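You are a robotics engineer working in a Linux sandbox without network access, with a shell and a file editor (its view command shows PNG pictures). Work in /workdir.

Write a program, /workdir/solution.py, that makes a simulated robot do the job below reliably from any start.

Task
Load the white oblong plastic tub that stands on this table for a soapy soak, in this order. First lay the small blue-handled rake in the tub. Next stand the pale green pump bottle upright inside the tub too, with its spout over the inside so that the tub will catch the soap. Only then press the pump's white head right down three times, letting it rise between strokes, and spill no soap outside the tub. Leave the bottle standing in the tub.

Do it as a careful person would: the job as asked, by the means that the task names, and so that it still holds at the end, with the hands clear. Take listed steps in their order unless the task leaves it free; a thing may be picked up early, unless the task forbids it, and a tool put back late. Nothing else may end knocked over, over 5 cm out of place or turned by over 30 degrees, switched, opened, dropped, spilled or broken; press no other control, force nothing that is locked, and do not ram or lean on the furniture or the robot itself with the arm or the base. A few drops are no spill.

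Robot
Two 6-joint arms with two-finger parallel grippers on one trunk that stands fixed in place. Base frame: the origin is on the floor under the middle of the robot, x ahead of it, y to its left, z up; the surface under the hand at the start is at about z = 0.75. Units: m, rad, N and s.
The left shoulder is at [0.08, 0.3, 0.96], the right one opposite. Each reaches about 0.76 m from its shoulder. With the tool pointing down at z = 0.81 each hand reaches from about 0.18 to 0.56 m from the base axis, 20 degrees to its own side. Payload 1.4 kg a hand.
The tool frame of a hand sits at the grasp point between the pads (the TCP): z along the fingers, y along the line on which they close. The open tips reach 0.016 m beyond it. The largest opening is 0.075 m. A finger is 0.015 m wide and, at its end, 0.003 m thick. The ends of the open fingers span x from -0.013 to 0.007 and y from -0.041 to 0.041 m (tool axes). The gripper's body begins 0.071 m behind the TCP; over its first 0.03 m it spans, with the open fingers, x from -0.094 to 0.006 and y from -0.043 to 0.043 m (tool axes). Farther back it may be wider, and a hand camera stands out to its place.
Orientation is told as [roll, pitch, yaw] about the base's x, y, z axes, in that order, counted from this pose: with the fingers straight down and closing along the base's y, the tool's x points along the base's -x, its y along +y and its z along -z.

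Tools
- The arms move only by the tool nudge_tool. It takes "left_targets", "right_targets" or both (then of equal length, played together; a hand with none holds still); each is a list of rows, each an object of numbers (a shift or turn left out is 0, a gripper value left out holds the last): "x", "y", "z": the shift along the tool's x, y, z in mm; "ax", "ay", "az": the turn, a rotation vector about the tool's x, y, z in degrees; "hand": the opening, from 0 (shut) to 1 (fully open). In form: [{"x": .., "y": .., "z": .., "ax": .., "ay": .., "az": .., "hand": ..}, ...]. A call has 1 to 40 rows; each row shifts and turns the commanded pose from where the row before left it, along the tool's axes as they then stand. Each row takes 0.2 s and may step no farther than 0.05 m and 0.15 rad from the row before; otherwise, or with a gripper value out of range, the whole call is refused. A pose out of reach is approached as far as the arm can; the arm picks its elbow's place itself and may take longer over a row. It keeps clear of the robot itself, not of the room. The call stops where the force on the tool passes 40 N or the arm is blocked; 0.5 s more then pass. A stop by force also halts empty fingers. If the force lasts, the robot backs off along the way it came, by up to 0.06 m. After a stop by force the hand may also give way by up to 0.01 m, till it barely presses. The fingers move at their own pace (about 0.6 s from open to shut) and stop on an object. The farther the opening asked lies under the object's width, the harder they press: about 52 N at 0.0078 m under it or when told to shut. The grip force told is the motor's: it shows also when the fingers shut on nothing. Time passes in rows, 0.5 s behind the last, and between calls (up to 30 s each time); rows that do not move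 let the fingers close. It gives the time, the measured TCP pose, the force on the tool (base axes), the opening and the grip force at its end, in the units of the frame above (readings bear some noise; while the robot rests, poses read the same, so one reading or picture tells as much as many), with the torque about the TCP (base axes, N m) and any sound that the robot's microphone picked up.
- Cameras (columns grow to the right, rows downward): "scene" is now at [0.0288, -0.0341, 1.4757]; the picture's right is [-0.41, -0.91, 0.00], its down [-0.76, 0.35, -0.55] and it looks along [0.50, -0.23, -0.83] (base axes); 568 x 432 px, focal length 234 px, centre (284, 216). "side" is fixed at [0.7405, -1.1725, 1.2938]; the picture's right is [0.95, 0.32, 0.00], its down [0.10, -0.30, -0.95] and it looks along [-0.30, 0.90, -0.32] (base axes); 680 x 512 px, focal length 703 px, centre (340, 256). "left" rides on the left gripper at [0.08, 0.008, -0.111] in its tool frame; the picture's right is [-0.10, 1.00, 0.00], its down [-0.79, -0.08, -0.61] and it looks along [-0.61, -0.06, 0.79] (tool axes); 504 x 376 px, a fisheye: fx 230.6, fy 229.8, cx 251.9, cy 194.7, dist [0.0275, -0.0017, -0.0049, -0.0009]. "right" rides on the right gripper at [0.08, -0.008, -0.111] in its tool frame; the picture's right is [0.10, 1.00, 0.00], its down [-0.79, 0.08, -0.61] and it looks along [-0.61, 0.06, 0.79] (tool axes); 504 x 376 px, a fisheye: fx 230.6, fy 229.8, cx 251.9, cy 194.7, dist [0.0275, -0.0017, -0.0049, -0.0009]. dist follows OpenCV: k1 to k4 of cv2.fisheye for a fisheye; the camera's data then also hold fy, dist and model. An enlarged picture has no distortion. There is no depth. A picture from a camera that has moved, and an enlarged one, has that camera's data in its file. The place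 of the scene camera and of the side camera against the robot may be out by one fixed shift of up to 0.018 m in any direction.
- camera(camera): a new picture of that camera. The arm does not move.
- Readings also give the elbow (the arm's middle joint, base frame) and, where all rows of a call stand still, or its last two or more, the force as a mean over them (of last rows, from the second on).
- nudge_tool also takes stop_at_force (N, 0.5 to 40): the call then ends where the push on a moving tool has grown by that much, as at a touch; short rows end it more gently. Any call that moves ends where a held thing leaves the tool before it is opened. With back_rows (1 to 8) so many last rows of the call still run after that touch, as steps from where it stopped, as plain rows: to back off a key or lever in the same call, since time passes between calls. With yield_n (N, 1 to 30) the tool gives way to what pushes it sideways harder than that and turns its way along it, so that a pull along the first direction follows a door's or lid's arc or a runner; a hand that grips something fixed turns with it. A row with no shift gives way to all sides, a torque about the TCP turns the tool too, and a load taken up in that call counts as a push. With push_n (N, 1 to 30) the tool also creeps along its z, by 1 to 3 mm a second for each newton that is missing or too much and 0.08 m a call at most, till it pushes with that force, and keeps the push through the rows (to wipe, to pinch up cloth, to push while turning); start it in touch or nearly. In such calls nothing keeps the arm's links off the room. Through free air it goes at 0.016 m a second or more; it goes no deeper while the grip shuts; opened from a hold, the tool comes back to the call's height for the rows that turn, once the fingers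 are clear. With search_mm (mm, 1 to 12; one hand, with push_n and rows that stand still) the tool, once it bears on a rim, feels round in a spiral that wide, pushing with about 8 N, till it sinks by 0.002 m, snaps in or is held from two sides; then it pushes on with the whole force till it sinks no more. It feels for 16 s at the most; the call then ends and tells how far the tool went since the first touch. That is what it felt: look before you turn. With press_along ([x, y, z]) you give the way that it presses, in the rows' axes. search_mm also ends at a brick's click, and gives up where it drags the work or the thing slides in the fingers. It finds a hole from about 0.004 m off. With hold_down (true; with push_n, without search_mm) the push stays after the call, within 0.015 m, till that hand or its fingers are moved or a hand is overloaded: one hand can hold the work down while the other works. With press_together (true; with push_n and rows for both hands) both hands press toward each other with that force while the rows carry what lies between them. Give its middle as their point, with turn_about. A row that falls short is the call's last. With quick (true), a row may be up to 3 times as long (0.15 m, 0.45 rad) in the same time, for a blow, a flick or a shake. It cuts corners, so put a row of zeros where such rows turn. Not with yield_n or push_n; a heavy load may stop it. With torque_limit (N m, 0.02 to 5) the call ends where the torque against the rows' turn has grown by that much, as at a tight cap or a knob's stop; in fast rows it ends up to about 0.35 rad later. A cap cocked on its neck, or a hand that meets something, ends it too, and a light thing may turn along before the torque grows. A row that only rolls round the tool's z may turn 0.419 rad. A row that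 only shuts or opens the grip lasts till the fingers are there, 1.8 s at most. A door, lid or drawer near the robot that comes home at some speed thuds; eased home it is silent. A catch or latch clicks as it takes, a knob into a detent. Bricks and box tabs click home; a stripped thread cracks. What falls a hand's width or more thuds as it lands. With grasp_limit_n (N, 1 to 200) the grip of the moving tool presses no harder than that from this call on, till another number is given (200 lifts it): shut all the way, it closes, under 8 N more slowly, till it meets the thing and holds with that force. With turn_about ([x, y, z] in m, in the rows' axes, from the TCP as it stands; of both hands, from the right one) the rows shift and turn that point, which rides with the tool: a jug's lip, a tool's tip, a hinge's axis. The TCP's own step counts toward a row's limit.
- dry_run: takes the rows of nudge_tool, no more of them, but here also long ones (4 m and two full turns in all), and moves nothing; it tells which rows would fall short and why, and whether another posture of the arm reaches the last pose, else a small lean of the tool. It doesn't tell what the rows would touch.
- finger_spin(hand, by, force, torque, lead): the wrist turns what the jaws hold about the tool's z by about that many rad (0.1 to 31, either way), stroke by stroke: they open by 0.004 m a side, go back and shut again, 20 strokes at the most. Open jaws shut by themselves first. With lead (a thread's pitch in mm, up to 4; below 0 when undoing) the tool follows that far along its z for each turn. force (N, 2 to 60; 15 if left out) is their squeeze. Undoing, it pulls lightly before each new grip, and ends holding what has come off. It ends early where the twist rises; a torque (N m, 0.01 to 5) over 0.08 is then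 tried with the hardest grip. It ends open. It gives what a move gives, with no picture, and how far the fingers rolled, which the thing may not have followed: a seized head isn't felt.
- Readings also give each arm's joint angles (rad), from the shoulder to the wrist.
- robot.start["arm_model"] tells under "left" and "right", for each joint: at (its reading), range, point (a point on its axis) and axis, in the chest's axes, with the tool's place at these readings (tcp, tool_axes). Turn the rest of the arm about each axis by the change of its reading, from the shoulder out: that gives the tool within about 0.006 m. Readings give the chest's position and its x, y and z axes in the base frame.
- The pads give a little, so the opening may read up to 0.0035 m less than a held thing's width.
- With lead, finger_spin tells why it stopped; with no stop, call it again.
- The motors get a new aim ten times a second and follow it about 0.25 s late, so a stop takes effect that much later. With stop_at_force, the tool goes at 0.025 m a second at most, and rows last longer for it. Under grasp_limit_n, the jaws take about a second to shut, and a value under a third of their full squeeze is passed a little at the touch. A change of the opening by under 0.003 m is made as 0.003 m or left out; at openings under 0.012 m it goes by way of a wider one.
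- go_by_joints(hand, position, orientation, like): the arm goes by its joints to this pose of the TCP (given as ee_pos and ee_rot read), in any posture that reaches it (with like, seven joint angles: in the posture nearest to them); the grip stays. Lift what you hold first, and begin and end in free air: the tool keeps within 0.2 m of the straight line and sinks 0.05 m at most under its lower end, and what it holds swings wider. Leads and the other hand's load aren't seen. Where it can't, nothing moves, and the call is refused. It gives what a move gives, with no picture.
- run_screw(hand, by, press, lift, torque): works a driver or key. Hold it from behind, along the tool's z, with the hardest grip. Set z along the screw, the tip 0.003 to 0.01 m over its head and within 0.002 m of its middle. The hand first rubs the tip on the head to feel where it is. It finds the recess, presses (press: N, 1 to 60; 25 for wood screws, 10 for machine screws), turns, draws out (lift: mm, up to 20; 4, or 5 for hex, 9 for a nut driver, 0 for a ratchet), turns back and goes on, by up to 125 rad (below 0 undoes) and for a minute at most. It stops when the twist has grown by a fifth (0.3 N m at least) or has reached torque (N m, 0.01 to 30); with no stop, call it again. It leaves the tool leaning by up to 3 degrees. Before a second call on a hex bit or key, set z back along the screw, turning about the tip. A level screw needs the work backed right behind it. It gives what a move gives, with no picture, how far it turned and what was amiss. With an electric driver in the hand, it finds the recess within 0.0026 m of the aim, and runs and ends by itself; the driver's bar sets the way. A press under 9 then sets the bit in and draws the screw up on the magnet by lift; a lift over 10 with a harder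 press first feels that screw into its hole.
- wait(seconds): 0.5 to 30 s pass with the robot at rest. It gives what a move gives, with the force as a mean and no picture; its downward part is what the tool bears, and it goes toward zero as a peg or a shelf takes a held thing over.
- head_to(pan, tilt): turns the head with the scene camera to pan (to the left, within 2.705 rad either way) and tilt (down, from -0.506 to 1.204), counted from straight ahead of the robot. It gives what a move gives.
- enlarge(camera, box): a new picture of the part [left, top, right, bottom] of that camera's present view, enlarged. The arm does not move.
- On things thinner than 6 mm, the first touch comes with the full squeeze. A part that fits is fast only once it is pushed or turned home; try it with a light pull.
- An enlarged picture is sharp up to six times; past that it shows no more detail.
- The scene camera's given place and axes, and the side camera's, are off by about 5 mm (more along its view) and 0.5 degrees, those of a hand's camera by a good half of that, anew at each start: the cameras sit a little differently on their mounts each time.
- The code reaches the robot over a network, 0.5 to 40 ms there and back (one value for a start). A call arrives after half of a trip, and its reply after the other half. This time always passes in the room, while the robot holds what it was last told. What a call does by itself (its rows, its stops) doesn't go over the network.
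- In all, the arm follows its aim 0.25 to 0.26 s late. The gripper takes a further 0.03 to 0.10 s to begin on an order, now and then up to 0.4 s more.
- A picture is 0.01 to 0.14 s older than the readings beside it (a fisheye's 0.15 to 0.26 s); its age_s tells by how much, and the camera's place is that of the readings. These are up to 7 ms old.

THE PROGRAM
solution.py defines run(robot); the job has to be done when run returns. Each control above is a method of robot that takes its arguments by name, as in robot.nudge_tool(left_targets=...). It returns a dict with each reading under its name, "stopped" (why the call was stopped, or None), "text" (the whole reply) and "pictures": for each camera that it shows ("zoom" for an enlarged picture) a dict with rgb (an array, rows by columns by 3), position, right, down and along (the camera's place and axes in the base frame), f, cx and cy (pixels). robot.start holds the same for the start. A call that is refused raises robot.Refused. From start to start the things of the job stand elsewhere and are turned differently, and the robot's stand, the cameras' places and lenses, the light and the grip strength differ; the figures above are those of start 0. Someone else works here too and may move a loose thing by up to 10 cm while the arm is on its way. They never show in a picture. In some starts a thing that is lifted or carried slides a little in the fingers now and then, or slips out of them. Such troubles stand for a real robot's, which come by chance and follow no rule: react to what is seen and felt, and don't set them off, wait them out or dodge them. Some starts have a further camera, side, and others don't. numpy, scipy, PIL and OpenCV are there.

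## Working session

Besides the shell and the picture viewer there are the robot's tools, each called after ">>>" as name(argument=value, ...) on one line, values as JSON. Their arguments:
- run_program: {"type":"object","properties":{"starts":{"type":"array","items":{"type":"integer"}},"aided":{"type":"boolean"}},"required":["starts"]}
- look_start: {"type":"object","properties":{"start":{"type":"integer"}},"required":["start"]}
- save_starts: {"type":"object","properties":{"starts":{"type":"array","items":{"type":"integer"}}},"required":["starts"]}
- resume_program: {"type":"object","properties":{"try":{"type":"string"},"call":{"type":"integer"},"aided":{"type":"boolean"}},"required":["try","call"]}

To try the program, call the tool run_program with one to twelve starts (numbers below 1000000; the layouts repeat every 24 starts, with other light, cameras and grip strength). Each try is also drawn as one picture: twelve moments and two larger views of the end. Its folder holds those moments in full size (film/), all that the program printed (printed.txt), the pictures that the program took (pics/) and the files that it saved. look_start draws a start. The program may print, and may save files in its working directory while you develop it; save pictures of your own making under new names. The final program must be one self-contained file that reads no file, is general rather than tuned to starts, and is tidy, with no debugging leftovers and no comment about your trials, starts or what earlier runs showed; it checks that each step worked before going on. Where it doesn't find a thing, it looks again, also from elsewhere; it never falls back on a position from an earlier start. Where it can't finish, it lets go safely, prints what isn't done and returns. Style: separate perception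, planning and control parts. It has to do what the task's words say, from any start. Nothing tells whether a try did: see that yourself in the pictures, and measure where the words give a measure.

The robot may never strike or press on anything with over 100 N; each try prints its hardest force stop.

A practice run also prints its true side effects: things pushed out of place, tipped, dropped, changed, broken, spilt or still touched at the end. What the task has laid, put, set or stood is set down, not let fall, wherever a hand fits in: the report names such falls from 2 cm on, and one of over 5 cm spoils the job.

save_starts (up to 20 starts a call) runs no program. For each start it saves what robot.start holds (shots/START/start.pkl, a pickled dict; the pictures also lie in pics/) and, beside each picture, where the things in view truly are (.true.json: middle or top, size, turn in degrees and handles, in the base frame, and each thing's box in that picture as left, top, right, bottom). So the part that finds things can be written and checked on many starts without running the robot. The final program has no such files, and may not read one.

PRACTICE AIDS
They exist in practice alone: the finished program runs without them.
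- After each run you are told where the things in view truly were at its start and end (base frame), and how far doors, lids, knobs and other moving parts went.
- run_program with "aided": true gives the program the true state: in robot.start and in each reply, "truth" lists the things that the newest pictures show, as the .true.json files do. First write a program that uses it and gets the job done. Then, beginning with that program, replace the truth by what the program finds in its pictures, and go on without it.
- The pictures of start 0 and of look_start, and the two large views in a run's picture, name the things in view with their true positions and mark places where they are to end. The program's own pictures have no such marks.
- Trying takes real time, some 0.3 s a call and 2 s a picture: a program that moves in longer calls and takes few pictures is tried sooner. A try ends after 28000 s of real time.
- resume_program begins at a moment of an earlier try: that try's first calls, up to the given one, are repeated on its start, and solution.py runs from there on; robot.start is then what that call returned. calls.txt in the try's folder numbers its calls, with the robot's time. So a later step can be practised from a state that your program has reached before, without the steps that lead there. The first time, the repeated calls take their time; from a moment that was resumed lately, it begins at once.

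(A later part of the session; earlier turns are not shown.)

>>> run_program(starts=[226,227,228,229,231,232,233,234,235,236,237,238])

```text
start 226: the program ran to its end; ended at 222 s after 171 calls; force stops 0; side effects: none; picture: runs/021_start226/film.png
truly, at the start (base frame, m): brush-cleaning rake middle [0.431, 0.257, 0.757], turned 150.0 degrees; soaking tub top [0.439, -0.18, 0.753], turned 132.0 degrees; refill pump bottle middle [0.459, 0.034, 0.813], turned 56.0 degrees; refill bottle's pump middle [0.468, 0.028, 0.909], slid to -0.0 (shut 0.0, open 0.013); soaking tub middle [0.439, -0.18, 0.787], turned 132.0 degrees; sponge middle [0.6, 0.4, 0.766]; old toothbrush middle [0.61, 0.165, 0.758], turned -10.0 degrees; lilac hairbrush middle [0.656, 0.31, 0.764], turned 3.0 degrees; top left table drawer middle [0.456, 0.436, 0.619], slid to 0.0 (shut 0.0, open 0.344); top right table drawer middle [0.456, -0.444, 0.619], slid to 0.0 (shut 0.0, open 0.344); mint hairbrush middle [0.726, -0.348, 0.764], turned 6.0 degrees; plastic cup middle [0.755, 0.4, 0.8], turned -90.0 degrees; flat hair tangle middle [0.767, -0.345, 0.782]; pink hairbrush middle [0.729, -0.468, 0.764], turned -5.0 degrees; centre table drawer middle [0.456, -0.005, 0.618], slid to 0.0 (shut 0.0, open 0.344); hair dryer plug middle [0.628, 0.625, 0.791], turned -90.0 degrees
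truly, at the end (base frame, m): brush-cleaning rake middle [0.471, -0.215, 0.761], turned -48.0 degrees; soaking tub top [0.439, -0.18, 0.753], turned 132.0 degrees; refill pump bottle middle [0.396, -0.131, 0.817], turned 42.0 degrees; refill bottle's pump middle [0.403, -0.14, 0.913], slid to -0.0 (shut 0.0, open 0.013); top right table drawer middle [0.456, -0.444, 0.619], slid to 0.0 (shut 0.0, open 0.344); hair dryer plug middle [0.628, 0.625, 0.791], turned -90.0 degrees; sponge middle [0.6, 0.4, 0.766]; top left table drawer middle [0.456, 0.436, 0.619], slid to 0.0 (shut 0.0, open 0.344); soaking tub middle [0.439, -0.18, 0.787], turned 132.0 degrees
truly, parts that move: refill bottle's pump slides from 0 (shut) to 13 (open) mm: -0 at the start, -0 to 13 on the way, -0 at the end; top left table drawer slides from 0 (shut) to 344 (open) mm: 0 at the start, 0 to 0 on the way, 0 at the end; top right table drawer slides from 0 (shut) to 344 (open) mm: 0 at the start, 0 to 0 on the way, 0 at the end; centre table drawer slides from 0 (shut) to 344 (open) mm: 0 at the start, 0 to 0 on the way, 0 at the end; middle left table drawer slides from 0 (shut) to 344 (open) mm: 0 at the start, 0 to 0 on the way, 0 at the end; middle right table drawer slides from 0 (shut) to 344 (open) mm: 0 at the start, 0 to 0 on the way, 0 at the end
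Done: rake and bottle are in the tub, and the pump was pressed three times.

start 227: the program ran to its end; ended at 269 s after 207 calls; force stops 0; side effects: none; picture: runs/021_start227/film.png
truly, at the start (base frame, m): brush-cleaning rake middle [0.46, 0.273, 0.757], turned -170.0 degrees; soaking tub top [0.511, -0.086, 0.753], turned -158.0 degrees; refill pump bottle middle [0.498, 0.137, 0.813], turned -120.0 degrees; refill bottle's pump middle [0.488, 0.143, 0.909], slid to -0.0 (shut 0.0, open 0.013); soaking tub middle [0.511, -0.086, 0.787], turned -158.0 degrees; old toothbrush middle [0.66, 0.215, 0.758], turned -10.0 degrees; top right table drawer middle [0.506, -0.394, 0.619], slid to 0.0 (shut 0.0, open 0.344); sponge middle [0.65, 0.45, 0.766]; top left table drawer middle [0.506, 0.486, 0.619], slid to 0.0 (shut 0.0, open 0.344); lilac hairbrush middle [0.706, 0.36, 0.764], turned 3.0 degrees; centre table drawer middle [0.506, 0.045, 0.618], slid to 0.0 (shut 0.0, open 0.344); mint hairbrush middle [0.776, -0.298, 0.764], turned 6.0 degrees; pink hairbrush middle [0.779, -0.418, 0.764], turned -5.0 degrees; flat hair tangle middle [0.817, -0.295, 0.782]; plastic cup middle [0.805, 0.45, 0.8], turned -90.0 degrees
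truly, at the end (base frame, m): brush-cleaning rake middle [0.554, -0.086, 0.761], turned 11.0 degrees; refill pump bottle middle [0.449, -0.113, 0.817], turned 100.0 degrees; refill bottle's pump middle [0.46, -0.111, 0.913], slid to -0.0 (shut 0.0, open 0.013); top left table drawer middle [0.506, 0.486, 0.619], slid to 0.0 (shut 0.0, open 0.344); sponge middle [0.65, 0.45, 0.766]; top right table drawer middle [0.506, -0.394, 0.619], slid to 0.0 (shut 0.0, open 0.344)
truly, parts that move: refill bottle's pump slides from 0 (shut) to 13 (open) mm: -0 at the start, -0 to 13 on the way, -0 at the end; top right table drawer slides from 0 (shut) to 344 (open) mm: 0 at the start, 0 to 0 on the way, 0 at the end; top left table drawer slides from 0 (shut) to 344 (open) mm: 0 at the start, 0 to 0 on the way, 0 at the end; centre table drawer slides from 0 (shut) to 344 (open) mm: 0 at the start, 0 to 0 on the way, 0 at the end; middle left table drawer slides from 0 (shut) to 344 (open) mm: 0 at the start, 0 to 0 on the way, 0 at the end; table cupboard door turns from 0 (shut) to 105 (open) degrees: 0 at the start, 0 to 0 on the way, 0 at the end; middle right table drawer slides from 0 (shut) to 344 (open) mm: 0 at the start, 0 to 0 on the way, 0 at the end
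Done: rake and bottle are in the tub, and the pump was pressed three times.

start 228: the program ran to its end; ended at 223 s after 170 calls; force stops 0; side effects: none; picture: runs/021_start228/film.png
truly, at the start (base frame, m): brush-cleaning rake middle [0.328, 0.082, 0.757], turned 83.0 degrees; soaking tub top [0.418, -0.152, 0.753], turned -20.0 degrees; refill pump bottle middle [0.411, 0.166, 0.813], turned 5.0 degrees; refill bottle's pump middle [0.412, 0.155, 0.909], slid to -0.0 (shut 0.0, open 0.013); soaking tub middle [0.418, -0.152, 0.787], turned -20.0 degrees; sponge middle [0.55, 0.4, 0.766]; old toothbrush middle [0.56, 0.165, 0.758], turned -10.0 degrees; lilac hairbrush middle [0.606, 0.31, 0.764], turned 3.0 degrees; top left table drawer middle [0.406, 0.436, 0.619], slid to 0.0 (shut 0.0, open 0.344); top right table drawer middle [0.406, -0.444, 0.619], slid to 0.0 (shut 0.0, open 0.344); mint hairbrush middle [0.676, -0.348, 0.764], turned 6.0 degrees; plastic cup middle [0.705, 0.4, 0.8], turned -90.0 degrees; flat hair tangle middle [0.717, -0.345, 0.782]; pink hairbrush middle [0.679, -0.468, 0.764], turned -5.0 degrees; round hair tangle middle [0.756, -0.338, 0.782]; hair dryer plug middle [0.578, 0.625, 0.791], turned -90.0 degrees
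truly, at the end (base frame, m): brush-cleaning rake middle [0.457, -0.169, 0.761], turned -20.0 degrees; soaking tub top [0.418, -0.153, 0.753], turned -20.0 degrees; refill pump bottle middle [0.344, -0.112, 0.817], turned 70.0 degrees; refill bottle's pump middle [0.354, -0.116, 0.913], slid to -0.0 (shut 0.0, open 0.013); hair dryer plug middle [0.578, 0.625, 0.791], turned -90.0 degrees; sponge middle [0.55, 0.4, 0.766]; top right table drawer middle [0.406, -0.444, 0.619], slid to 0.0 (shut 0.0, open 0.344); top left table drawer middle [0.406, 0.436, 0.619], slid to 0.0 (shut 0.0, open 0.344); spray bottle trigger middle [0.703, 0.645, 0.975], turned to -0.0 degrees (shut 0.0, open 20.0); soaking tub middle [0.418, -0.153, 0.787], turned -20.0 degrees
truly, parts that move: refill bottle's pump slides from 0 (shut) to 13 (open) mm: -0 at the start, -0 to 13 on the way, -0 at the end; top left table drawer slides from 0 (shut) to 344 (open) mm: 0 at the start, 0 to 0 on the way, 0 at the end; top right table drawer slides from 0 (shut) to 344 (open) mm: 0 at the start, 0 to 0 on the way, 0 at the end; spray bottle trigger turns from 0 (shut) to 20 (open) degrees: -0 at the start, -0 to -0 on the way, -0 at the end; centre table drawer slides from 0 (shut) to 344 (open) mm: 0 at the start, 0 to 0 on the way, 0 at the end
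Done: rake and bottle are in the tub, and the pump was pressed three times.

start 229: the program ran to its end; ended at 172 s after 134 calls; force stops 0; side effects: none; picture: runs/021_start229/film.png
truly, at the start (base frame, m): brush-cleaning rake middle [0.31, 0.135, 0.757], turned 77.0 degrees; soaking tub top [0.397, -0.119, 0.753], turned 134.0 degrees; refill pump bottle middle [0.407, 0.169, 0.813], turned -28.0 degrees; refill bottle's pump middle [0.402, 0.159, 0.909], slid to -0.0 (shut 0.0, open 0.013); old toothbrush middle [0.56, 0.215, 0.758], turned -10.0 degrees; soaking tub middle [0.397, -0.119, 0.787], turned 134.0 degrees; sponge middle [0.55, 0.45, 0.766]; lilac hairbrush middle [0.606, 0.36, 0.764], turned 3.0 degrees; top right table drawer middle [0.406, -0.394, 0.619], slid to 0.0 (shut 0.0, open 0.344); mint hairbrush middle [0.676, -0.298, 0.764], turned 6.0 degrees; top left table drawer middle [0.406, 0.486, 0.619], slid to 0.0 (shut 0.0, open 0.344); flat hair tangle middle [0.717, -0.295, 0.782]; pink hairbrush middle [0.679, -0.418, 0.764], turned -5.0 degrees; plastic cup middle [0.705, 0.45, 0.8], turned -90.0 degrees; long hair tangle middle [0.724, -0.417, 0.782]; centre table drawer middle [0.406, 0.045, 0.618], slid to 0.0 (shut 0.0, open 0.344)
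truly, at the end (base frame, m): brush-cleaning rake middle [0.357, -0.075, 0.761], turned 134.0 degrees; soaking tub top [0.397, -0.119, 0.753], turned 134.0 degrees; refill pump bottle middle [0.439, -0.16, 0.817], turned -123.0 degrees; refill bottle's pump middle [0.43, -0.154, 0.913], slid to -0.0 (shut 0.0, open 0.013); sponge middle [0.55, 0.45, 0.766]; top left table drawer middle [0.406, 0.486, 0.619], slid to 0.0 (shut 0.0, open 0.344); hair dryer plug middle [0.578, 0.675, 0.791], turned -90.0 degrees; top right table drawer middle [0.406, -0.394, 0.619], slid to 0.0 (shut 0.0, open 0.344); lilac hairbrush middle [0.606, 0.36, 0.764], turned 3.0 degrees; old toothbrush middle [0.56, 0.215, 0.758], turned -10.0 degrees
truly, parts that move: refill bottle's pump slides from 0 (shut) to 13 (open) mm: -0 at the start, -0 to 13 on the way, -0 at the end; top right table drawer slides from 0 (shut) to 344 (open) mm: 0 at the start, 0 to 0 on the way, 0 at the end; top left table drawer slides from 0 (shut) to 344 (open) mm: 0 at the start, 0 to 0 on the way, 0 at the end; centre table drawer slides from 0 (shut) to 344 (open) mm: 0 at the start, 0 to 0 on the way, 0 at the end; middle right table drawer slides from 0 (shut) to 344 (open) mm: 0 at the start, 0 to 0 on the way, 0 at the end
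Done: rake and bottle are in the tub, and the pump was pressed three times.

start 231: the program ran to its end; ended at 208 s after 162 calls; force stops 0; side effects: none; picture: runs/021_start231/film.png
truly, at the start (base frame, m): brush-cleaning rake middle [0.357, 0.047, 0.757], turned -57.0 degrees; soaking tub top [0.49, -0.155, 0.753], turned -7.0 degrees; refill pump bottle middle [0.509, 0.025, 0.813], turned 91.0 degrees; refill bottle's pump middle [0.52, 0.025, 0.909], slid to -0.0 (shut 0.0, open 0.013); soaking tub middle [0.49, -0.155, 0.787], turned -7.0 degrees; sponge middle [0.65, 0.35, 0.766]; top left table drawer middle [0.506, 0.386, 0.619], slid to 0.0 (shut 0.0, open 0.344); old toothbrush middle [0.66, 0.115, 0.758], turned -10.0 degrees; top right table drawer middle [0.506, -0.494, 0.619], slid to 0.0 (shut 0.0, open 0.344); lilac hairbrush middle [0.706, 0.26, 0.764], turned 3.0 degrees; centre table drawer middle [0.506, -0.055, 0.618], slid to 0.0 (shut 0.0, open 0.344); hair dryer plug middle [0.678, 0.575, 0.791], turned -90.0 degrees; plastic cup middle [0.805, 0.35, 0.8], turned -90.0 degrees; mint hairbrush middle [0.776, -0.398, 0.764], turned 6.0 degrees
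truly, at the end (base frame, m): brush-cleaning rake middle [0.531, -0.161, 0.761], turned -8.0 degrees; refill pump bottle middle [0.422, -0.146, 0.817], turned 82.0 degrees; refill bottle's pump middle [0.433, -0.147, 0.913], slid to -0.0 (shut 0.0, open 0.013); top right table drawer middle [0.506, -0.494, 0.619], slid to 0.0 (shut 0.0, open 0.344); hair dryer plug middle [0.678, 0.575, 0.791], turned -90.0 degrees; top left table drawer middle [0.506, 0.386, 0.619], slid to 0.0 (shut 0.0, open 0.344)
truly, parts that move: refill bottle's pump slides from 0 (shut) to 13 (open) mm: -0 at the start, -0 to 13 on the way, -0 at the end; top left table drawer slides from 0 (shut) to 344 (open) mm: 0 at the start, 0 to 0 on the way, 0 at the end; top right table drawer slides from 0 (shut) to 344 (open) mm: 0 at the start, 0 to 0 on the way, 0 at the end; centre table drawer slides from 0 (shut) to 344 (open) mm: 0 at the start, 0 to 0 on the way, 0 at the end
Looking again: the bottle has slid in the fingers.
Done: rake and bottle are in the tub, and the pump was pressed three times.

start 232: the program ran to its end; ended at 215 s after 173 calls; force stops 0; side effects: none; picture: runs/021_start232/film.png
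truly, at the start (base frame, m): brush-cleaning rake middle [0.325, 0.199, 0.757], turned -152.0 degrees; soaking tub top [0.434, -0.145, 0.753], turned 46.0 degrees; refill pump bottle middle [0.442, 0.087, 0.813], turned -155.0 degrees; refill bottle's pump middle [0.437, 0.097, 0.909], slid to -0.0 (shut 0.0, open 0.013); soaking tub middle [0.434, -0.145, 0.787], turned 46.0 degrees; sponge middle [0.6, 0.4, 0.766]; old toothbrush middle [0.61, 0.165, 0.758], turned -10.0 degrees; lilac hairbrush middle [0.656, 0.31, 0.764], turned 3.0 degrees; top left table drawer middle [0.456, 0.436, 0.619], slid to 0.0 (shut 0.0, open 0.344); top right table drawer middle [0.456, -0.444, 0.619], slid to 0.0 (shut 0.0, open 0.344); mint hairbrush middle [0.726, -0.348, 0.764], turned 6.0 degrees; plastic cup middle [0.755, 0.4, 0.8], turned -90.0 degrees; flat hair tangle middle [0.767, -0.345, 0.782]; pink hairbrush middle [0.729, -0.468, 0.764], turned -5.0 degrees; centre table drawer middle [0.456, -0.005, 0.618], slid to 0.0 (shut 0.0, open 0.344); hair dryer plug middle [0.628, 0.625, 0.791], turned -90.0 degrees
truly, at the end (base frame, m): brush-cleaning rake middle [0.459, -0.121, 0.761], turned -135.0 degrees; soaking tub top [0.434, -0.145, 0.753], turned 46.0 degrees; refill pump bottle middle [0.376, -0.206, 0.817], turned 136.0 degrees; refill bottle's pump middle [0.384, -0.198, 0.913], slid to -0.0 (shut 0.0, open 0.013); top right table drawer middle [0.456, -0.444, 0.619], slid to 0.0 (shut 0.0, open 0.344); hair dryer plug middle [0.628, 0.625, 0.791], turned -90.0 degrees; sponge middle [0.6, 0.4, 0.766]; top left table drawer middle [0.456, 0.436, 0.619], slid to 0.0 (shut 0.0, open 0.344); soaking tub middle [0.434, -0.145, 0.787], turned 46.0 degrees
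truly, parts that move: refill bottle's pump slides from 0 (shut) to 13 (open) mm: -0 at the start, -0 to 13 on the way, -0 at the end; top left table drawer slides from 0 (shut) to 344 (open) mm: 0 at the start, 0 to 0 on the way, 0 at the end; top right table drawer slides from 0 (shut) to 344 (open) mm: 0 at the start, 0 to 0 on the way, 0 at the end; centre table drawer slides from 0 (shut) to 344 (open) mm: 0 at the start, 0 to 0 on the way, 0 at the end; middle left table drawer slides from 0 (shut) to 344 (open) mm: 0 at the start, 0 to 0 on the way, 0 at the end
Done: rake and bottle are in the tub, and the pump was pressed three times.

start 233: the program ran to its end; ended at 162 s after 135 calls; force stops 0; side effects: none; picture: runs/021_start233/film.png
truly, at the start (base frame, m): brush-cleaning rake middle [0.361, 0.07, 0.757], turned -178.0 degrees; soaking tub top [0.449, -0.283, 0.753], turned -180.0 degrees; refill pump bottle middle [0.484, -0.003, 0.813], turned 152.0 degrees; refill bottle's pump middle [0.489, 0.007, 0.909], slid to -0.0 (shut 0.0, open 0.013); soaking tub middle [0.449, -0.283, 0.787], turned -180.0 degrees; sponge middle [0.6, 0.35, 0.766]; top left table drawer middle [0.456, 0.386, 0.619], slid to 0.0 (shut 0.0, open 0.344); old toothbrush middle [0.61, 0.115, 0.758], turned -10.0 degrees; lilac hairbrush middle [0.656, 0.26, 0.764], turned 3.0 degrees; top right table drawer middle [0.456, -0.494, 0.619], slid to 0.0 (shut 0.0, open 0.344); centre table drawer middle [0.456, -0.055, 0.618], slid to 0.0 (shut 0.0, open 0.344); hair dryer plug middle [0.628, 0.575, 0.791], turned -90.0 degrees; plastic cup middle [0.755, 0.35, 0.8], turned -90.0 degrees; mint hairbrush middle [0.726, -0.398, 0.764], turned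 6.0 degrees; flat hair tangle middle [0.767, -0.395, 0.782]; pink hairbrush middle [0.729, -0.518, 0.764], turned -5.0 degrees
truly, at the end (base frame, m): brush-cleaning rake middle [0.482, -0.276, 0.761], turned -168.0 degrees; soaking tub top [0.449, -0.283, 0.753], turned -180.0 degrees; refill pump bottle middle [0.367, -0.284, 0.817], turned 90.0 degrees; refill bottle's pump middle [0.378, -0.284, 0.913], slid to -0.0 (shut 0.0, open 0.013); soaking tub middle [0.449, -0.283, 0.787], turned -180.0 degrees; hair dryer plug middle [0.628, 0.575, 0.791], turned -90.0 degrees; top right table drawer middle [0.456, -0.494, 0.619], slid to 0.0 (shut 0.0, open 0.344); sponge middle [0.6, 0.35, 0.766]; top left table drawer middle [0.456, 0.386, 0.619], slid to 0.0 (shut 0.0, open 0.344)
truly, parts that move: refill bottle's pump slides from 0 (shut) to 13 (open) mm: -0 at the start, -0 to 13 on the way, -0 at the end; top left table drawer slides from 0 (shut) to 344 (open) mm: 0 at the start, 0 to 0 on the way, 0 at the end; top right table drawer slides from 0 (shut) to 344 (open) mm: 0 at the start, 0 to 0 on the way, 0 at the end; centre table drawer slides from 0 (shut) to 344 (open) mm: 0 at the start, 0 to 0 on the way, 0 at the end; middle right table drawer slides from 0 (shut) to 344 (open) mm: 0 at the start, 0 to 0 on the way, 0 at the end
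Done: rake and bottle are in the tub, and the pump was pressed three times.

start 234: the program ran to its end; ended at 253 s after 203 calls; force stops 0; side effects: none; picture: runs/021_start234/film.png
truly, at the start (base frame, m): brush-cleaning rake middle [0.345, 0.174, 0.757], turned 105.0 degrees; soaking tub top [0.412, -0.158, 0.753], turned 27.0 degrees; refill pump bottle middle [0.417, 0.028, 0.813], turned 35.0 degrees; refill bottle's pump middle [0.423, 0.019, 0.909], slid to -0.0 (shut 0.0, open 0.013); soaking tub middle [0.412, -0.158, 0.787], turned 27.0 degrees; sponge middle [0.55, 0.4, 0.766]; old toothbrush middle [0.56, 0.165, 0.758], turned -10.0 degrees; lilac hairbrush middle [0.606, 0.31, 0.764], turned 3.0 degrees; top left table drawer middle [0.406, 0.436, 0.619], slid to 0.0 (shut 0.0, open 0.344); top right table drawer middle [0.406, -0.444, 0.619], slid to 0.0 (shut 0.0, open 0.344); mint hairbrush middle [0.676, -0.348, 0.764], turned 6.0 degrees; plastic cup middle [0.705, 0.4, 0.8], turned -90.0 degrees; flat hair tangle middle [0.717, -0.345, 0.782]; pink hairbrush middle [0.679, -0.468, 0.764], turned -5.0 degrees; round hair tangle middle [0.756, -0.338, 0.782]; long hair tangle middle [0.724, -0.467, 0.782]
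truly, at the end (base frame, m): brush-cleaning rake middle [0.442, -0.145, 0.761], turned 27.0 degrees; soaking tub top [0.412, -0.158, 0.753], turned 27.0 degrees; refill pump bottle middle [0.337, -0.197, 0.817], turned 117.0 degrees; refill bottle's pump middle [0.347, -0.192, 0.913], slid to -0.0 (shut 0.0, open 0.013); sponge middle [0.55, 0.4, 0.766]; hair dryer plug middle [0.578, 0.625, 0.791], turned -90.0 degrees; top right table drawer middle [0.406, -0.444, 0.619], slid to 0.0 (shut 0.0, open 0.344); top left table drawer middle [0.406, 0.436, 0.619], slid to 0.0 (shut 0.0, open 0.344); soaking tub middle [0.412, -0.158, 0.787], turned 27.0 degrees
truly, parts that move: refill bottle's pump slides from 0 (shut) to 13 (open) mm: -0 at the start, -0 to 13 on the way, -0 at the end; top left table drawer slides from 0 (shut) to 344 (open) mm: 0 at the start, 0 to 0 on the way, 0 at the end; top right table drawer slides from 0 (shut) to 344 (open) mm: 0 at the start, 0 to 0 on the way, 0 at the end; spray bottle trigger turns from 0 (shut) to 20 (open) degrees: -0 at the start, -0 to -0 on the way, -0 at the end; centre table drawer slides from 0 (shut) to 344 (open) mm: 0 at the start, 0 to 0 on the way, 0 at the end; middle left table drawer slides from 0 (shut) to 344 (open) mm: 0 at the start, 0 to 0 on the way, 0 at the end; table cupboard door turns from 0 (shut) to 105 (open) degrees: 0 at the start, 0 to 0 on the way, 0 at the end
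Done: rake and bottle are in the tub, and the pump was pressed three times.

start 235: the program ran to its end; ended at 170 s after 130 calls; force stops 0; side effects: none; picture: runs/021_start235/film.png
truly, at the start (base frame, m): brush-cleaning rake middle [0.351, 0.122, 0.757], turned -22.0 degrees; soaking tub top [0.461, -0.145, 0.753], turned 179.0 degrees; refill pump bottle middle [0.495, 0.03, 0.813], turned -4.0 degrees; refill bottle's pump middle [0.494, 0.019, 0.909], slid to -0.0 (shut 0.0, open 0.013); soaking tub middle [0.461, -0.145, 0.787], turned 179.0 degrees; sponge middle [0.6, 0.4, 0.766]; old toothbrush middle [0.61, 0.165, 0.758], turned -10.0 degrees; lilac hairbrush middle [0.656, 0.31, 0.764], turned 3.0 degrees; top right table drawer middle [0.456, -0.444, 0.619], slid to 0.0 (shut 0.0, open 0.344); top left table drawer middle [0.456, 0.436, 0.619], slid to 0.0 (shut 0.0, open 0.344); mint hairbrush middle [0.726, -0.348, 0.764], turned 6.0 degrees; plastic cup middle [0.755, 0.4, 0.8], turned -90.0 degrees; pink hairbrush middle [0.729, -0.468, 0.764], turned -5.0 degrees; centre table drawer middle [0.456, -0.005, 0.618], slid to 0.0 (shut 0.0, open 0.344); hair dryer plug middle [0.628, 0.625, 0.791], turned -90.0 degrees; round hair tangle middle [0.806, -0.338, 0.782]
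truly, at the end (base frame, m): brush-cleaning rake middle [0.508, -0.143, 0.761], turned 11.0 degrees; soaking tub top [0.461, -0.145, 0.753], turned 179.0 degrees; refill pump bottle middle [0.393, -0.132, 0.817], turned 53.0 degrees; refill bottle's pump middle [0.402, -0.139, 0.913], slid to -0.0 (shut 0.0, open 0.013); top right table drawer middle [0.456, -0.444, 0.619], slid to 0.0 (shut 0.0, open 0.344); sponge middle [0.6, 0.4, 0.766]; top left table drawer middle [0.456, 0.436, 0.619], slid to 0.0 (shut 0.0, open 0.344); hair dryer plug middle [0.628, 0.625, 0.791], turned -90.0 degrees; soaking tub middle [0.461, -0.145, 0.787], turned 179.0 degrees
truly, parts that move: refill bottle's pump slides from 0 (shut) to 13 (open) mm: -0 at the start, -0 to 13 on the way, -0 at the end; top right table drawer slides from 0 (shut) to 344 (open) mm: 0 at the start, 0 to 0 on the way, 0 at the end; top left table drawer slides from 0 (shut) to 344 (open) mm: 0 at the start, 0 to 0 on the way, 0 at the end; centre table drawer slides from 0 (shut) to 344 (open) mm: 0 at the start, 0 to 0 on the way, 0 at the end
Done: rake and bottle are in the tub, and the pump was pressed three times.

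start 236: the program ran to its end; ended at 265 s after 207 calls; force stops 0; side effects: none; picture: runs/021_start236/film.png
truly, at the start (base frame, m): brush-cleaning rake middle [0.433, 0.248, 0.757], turned -18.0 degrees; soaking tub top [0.435, -0.117, 0.753], turned -158.0 degrees; refill pump bottle middle [0.402, 0.141, 0.813], turned -117.0 degrees; refill bottle's pump middle [0.392, 0.146, 0.909], slid to -0.0 (shut 0.0, open 0.013); soaking tub middle [0.435, -0.117, 0.787], turned -158.0 degrees; old toothbrush middle [0.61, 0.215, 0.758], turned -10.0 degrees; sponge middle [0.6, 0.45, 0.766]; top right table drawer middle [0.456, -0.394, 0.619], slid to 0.0 (shut 0.0, open 0.344); lilac hairbrush middle [0.656, 0.36, 0.764], turned 3.0 degrees; top left table drawer middle [0.456, 0.486, 0.619], slid to 0.0 (shut 0.0, open 0.344); mint hairbrush middle [0.726, -0.298, 0.764], turned 6.0 degrees; centre table drawer middle [0.456, 0.045, 0.618], slid to 0.0 (shut 0.0, open 0.344); flat hair tangle middle [0.767, -0.295, 0.782]; pink hairbrush middle [0.729, -0.418, 0.764], turned -5.0 degrees; plastic cup middle [0.755, 0.45, 0.8], turned -90.0 degrees; long hair tangle middle [0.774, -0.417, 0.782]
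truly, at the end (base frame, m): brush-cleaning rake middle [0.467, -0.105, 0.761], turned 22.0 degrees; soaking tub top [0.435, -0.117, 0.753], turned -158.0 degrees; refill pump bottle middle [0.359, -0.149, 0.817], turned 111.0 degrees; refill bottle's pump middle [0.369, -0.145, 0.913], slid to -0.0 (shut 0.0, open 0.013); sponge middle [0.6, 0.45, 0.766]; top left table drawer middle [0.456, 0.486, 0.619], slid to 0.0 (shut 0.0, open 0.344); hair dryer plug middle [0.628, 0.675, 0.791], turned -90.0 degrees; top right table drawer middle [0.456, -0.394, 0.619], slid to 0.0 (shut 0.0, open 0.344)
truly, parts that move: refill bottle's pump slides from 0 (shut) to 13 (open) mm: -0 at the start, -0 to 13 on the way, -0 at the end; top right table drawer slides from 0 (shut) to 344 (open) mm: 0 at the start, 0 to 0 on the way, 0 at the end; top left table drawer slides from 0 (shut) to 344 (open) mm: 0 at the start, 0 to 0 on the way, 0 at the end; centre table drawer slides from 0 (shut) to 344 (open) mm: 0 at the start, 0 to 0 on the way, 0 at the end; middle left table drawer slides from 0 (shut) to 344 (open) mm: 0 at the start, 0 to 0 on the way, 0 at the end; table cupboard door turns from 0 (shut) to 105 (open) degrees: 0 at the start, 0 to 0 on the way, 0 at the end; middle right table drawer slides from 0 (shut) to 344 (open) mm: 0 at the start, 0 to 0 on the way, 0 at the end
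Done: rake and bottle are in the tub, and the pump was pressed three times.

start 237: the program ran to its end; ended at 175 s after 139 calls; force stops 0; side effects: none; picture: runs/021_start237/film.png
truly, at the start (base frame, m): brush-cleaning rake middle [0.312, 0.169, 0.757], turned -96.0 degrees; soaking tub top [0.442, -0.122, 0.753], turned 142.0 degrees; refill pump bottle middle [0.401, 0.089, 0.813], turned 95.0 degrees; refill bottle's pump middle [0.412, 0.09, 0.909], slid to -0.0 (shut 0.0, open 0.013); soaking tub middle [0.442, -0.122, 0.787], turned 142.0 degrees; old toothbrush middle [0.61, 0.215, 0.758], turned -10.0 degrees; sponge middle [0.6, 0.45, 0.766]; top right table drawer middle [0.456, -0.394, 0.619], slid to 0.0 (shut 0.0, open 0.344); lilac hairbrush middle [0.656, 0.36, 0.764], turned 3.0 degrees; top left table drawer middle [0.456, 0.486, 0.619], slid to 0.0 (shut 0.0, open 0.344); mint hairbrush middle [0.726, -0.298, 0.764], turned 6.0 degrees; centre table drawer middle [0.456, 0.045, 0.618], slid to 0.0 (shut 0.0, open 0.344); flat hair tangle middle [0.767, -0.295, 0.782]; pink hairbrush middle [0.729, -0.418, 0.764], turned -5.0 degrees; plastic cup middle [0.755, 0.45, 0.8], turned -90.0 degrees; long hair tangle middle [0.774, -0.417, 0.782]
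truly, at the end (base frame, m): brush-cleaning rake middle [0.398, -0.09, 0.761], turned -49.0 degrees; soaking tub top [0.442, -0.122, 0.753], turned 142.0 degrees; refill pump bottle middle [0.483, -0.174, 0.817], turned -177.0 degrees; refill bottle's pump middle [0.483, -0.163, 0.913], slid to -0.0 (shut 0.0, open 0.013); sponge middle [0.6, 0.45, 0.766]; top left table drawer middle [0.456, 0.486, 0.619], slid to 0.0 (shut 0.0, open 0.344); top right table drawer middle [0.456, -0.394, 0.619], slid to 0.0 (shut 0.0, open 0.344); hair dryer plug middle [0.628, 0.675, 0.791], turned -90.0 degrees
truly, parts that move: refill bottle's pump slides from 0 (shut) to 13 (open) mm: -0 at the start, -0 to 13 on the way, -0 at the end; top right table drawer slides from 0 (shut) to 344 (open) mm: 0 at the start, 0 to 0 on the way, 0 at the end; top left table drawer slides from 0 (shut) to 344 (open) mm: 0 at the start, 0 to 0 on the way, 0 at the end; centre table drawer slides from 0 (shut) to 344 (open) mm: 0 at the start, 0 to 0 on the way, 0 at the end
Done: rake and bottle are in the tub, and the pump was pressed three times.

start 238: the program ran to its end; ended at 272 s after 209 calls; force stops 0; side effects: none; picture: runs/021_start238/film.png
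truly, at the start (base frame, m): brush-cleaning rake middle [0.343, 0.275, 0.757], turned 91.0 degrees; soaking tub top [0.466, -0.088, 0.753], turned -1.0 degrees; refill pump bottle middle [0.503, 0.099, 0.813], turned -22.0 degrees; refill bottle's pump middle [0.499, 0.089, 0.909], slid to -0.0 (shut 0.0, open 0.013); soaking tub middle [0.466, -0.088, 0.787], turned -1.0 degrees; old toothbrush middle [0.61, 0.215, 0.758], turned -10.0 degrees; sponge middle [0.6, 0.45, 0.766]; top right table drawer middle [0.456, -0.394, 0.619], slid to 0.0 (shut 0.0, open 0.344); lilac hairbrush middle [0.656, 0.36, 0.764], turned 3.0 degrees; top left table drawer middle [0.456, 0.486, 0.619], slid to 0.0 (shut 0.0, open 0.344); mint hairbrush middle [0.726, -0.298, 0.764], turned 6.0 degrees; centre table drawer middle [0.456, 0.045, 0.618], slid to 0.0 (shut 0.0, open 0.344); pink hairbrush middle [0.729, -0.418, 0.764], turned -5.0 degrees; plastic cup middle [0.755, 0.45, 0.8], turned -90.0 degrees; long hair tangle middle [0.774, -0.417, 0.782]; round hair tangle middle [0.806, -0.288, 0.782]
truly, at the end (base frame, m): brush-cleaning rake middle [0.508, -0.09, 0.761], turned -1.0 degrees; soaking tub top [0.466, -0.088, 0.753], turned -1.0 degrees; refill pump bottle middle [0.394, -0.088, 0.817], turned 88.0 degrees; refill bottle's pump middle [0.405, -0.089, 0.913], slid to -0.0 (shut 0.0, open 0.013); sponge middle [0.6, 0.45, 0.766]; top left table drawer middle [0.456, 0.486, 0.619], slid to 0.0 (shut 0.0, open 0.344); hair dryer plug middle [0.628, 0.675, 0.791], turned -90.0 degrees; top right table drawer middle [0.456, -0.394, 0.619], slid to 0.0 (shut 0.0, open 0.344)
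truly, parts that move: refill bottle's pump slides from 0 (shut) to 13 (open) mm: -0 at the start, -0 to 13 on the way, -0 at the end; top right table drawer slides from 0 (shut) to 344 (open) mm: 0 at the start, 0 to 0 on the way, 0 at the end; top left table drawer slides from 0 (shut) to 344 (open) mm: 0 at the start, 0 to 0 on the way, 0 at the end; centre table drawer slides from 0 (shut) to 344 (open) mm: 0 at the start, 0 to 0 on the way, 0 at the end; middle left table drawer slides from 0 (shut) to 344 (open) mm: 0 at the start, 0 to 0 on the way, 0 at the end; table cupboard door turns from 0 (shut) to 105 (open) degrees: 0 at the start, 0 to 0 on the way, 0 at the end; middle right table drawer slides from 0 (shut) to 344 (open) mm: 0 at the start, 0 to 0 on the way, 0 at the end
Done: rake and bottle are in the tub, and the pump was pressed three times.
```

```bash
cd /workdir && python an.py 021 | cut -c1-260 && cp solution.py /tmp/sol_021.py
```

```text
021_start226 rL0 rR10 bL35 | unloc 0 / 29 | minshare {'r': 0.89, 't': 0.97, 'b': 0.74} held 0.89 maxshift 3 | press 6 [-2.0, -2.0, -15.0] pump [] | sought 0 resync 1 t [171 218.8]
021_start227 rL0 rR20 bL20 bR28 | unloc 0 / 35 | minshare {'r': 0.88, 't': 0.9, 'b': 0.94} held 0.89 maxshift 3 | press 6 [-2.0, -0.0, -12.0] pump [] | sought 0 resync 0 t [207 266.3]
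021_start228 rL10 rR10 bL28 | unloc 0 / 29 | minshare {'r': 0.88, 't': 0.87, 'b': 0.94} held 0.88 maxshift 3 | press 6 [-1.0, -1.0, -12.0] pump [] | sought 0 resync 0 t [170 220.5]
021_start229 rL10 bR35 | unloc 2 / 22 | minshare {'r': 0.88, 't': 0.87, 'b': 0.93} held 0.89 maxshift 2 | press 6 [-1.0, 0.0, -14.0] pump [] | sought 0 resync 0 t [134 169.8]
021_start231 rR10 bR35 bR35 | unloc 0 / 27 | minshare {'r': 0.91, 't': 0.99, 'b': 0.8} held 0.95 maxshift 37 | press 6 [-0.0, -1.0, -15.0] pump [] | sought 0 resync 0 t [162 204.3]
      [79 100.4] UPSET the bottle has slid in the fingers
021_start232 rR30 bL10 bR10 | unloc 1 / 29 | minshare {'r': 0.86, 't': 0.85, 'b': 0.9} held 0.69 maxshift 4 | press 6 [-2.0, -0.0, -12.0] pump [] | sought 0 resync 0 t [173 212.0]
021_start233 rR30 bR28 | unloc 1 / 23 | minshare {'r': 0.86, 't': 0.98, 'b': 0.93} held 0.62 maxshift 2 | press 6 [-2.0, 0.0, -17.0] pump [] | sought 0 resync 0 t [135 159.8]
021_start234 rL10 rR0 bL10 bR10 | unloc 1 / 34 | minshare {'r': 0.87, 't': 0.92, 'b': 0.95} held 0.88 maxshift 3 | press 6 [-2.0, 0.0, -13.0] pump [] | sought 0 resync 0 t [203 250.9]
021_start235 rR20 bL35 | unloc 0 / 22 | minshare {'r': 0.95, 't': 0.95, 'b': 0.85} held 0.99 maxshift 2 | press 6 [-2.0, 0.0, -13.0] pump [] | sought 0 resync 0 t [130 167.0]
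021_start236 rL0 rR0 bL10 bR20 | unloc 1 / 36 | minshare {'r': 0.9, 't': 0.91, 'b': 0.8} held 0.89 maxshift 4 | press 6 [-2.0, -1.0, -14.0] pump [] | sought 0 resync 0 t [207 261.6]
021_start237 rL10 bR35 | unloc 1 / 23 | minshare {'r': 0.97, 't': 0.92, 'b': 0.66} held 0.99 maxshift 2 | press 6 [-2.0, -1.0, -15.0] pump [] | sought 0 resync 0 t [139 173.0]
021_start238 rL0 rR10 bR35 bR10 | unloc 0 / 36 | minshare {'r': 0.9, 't': 1.0, 'b': 0.87} held 0.95 maxshift 3 | press 6 [-2.0, -1.0, -16.0] pump [] | sought 0 resync 0 t [209 268.8]
```

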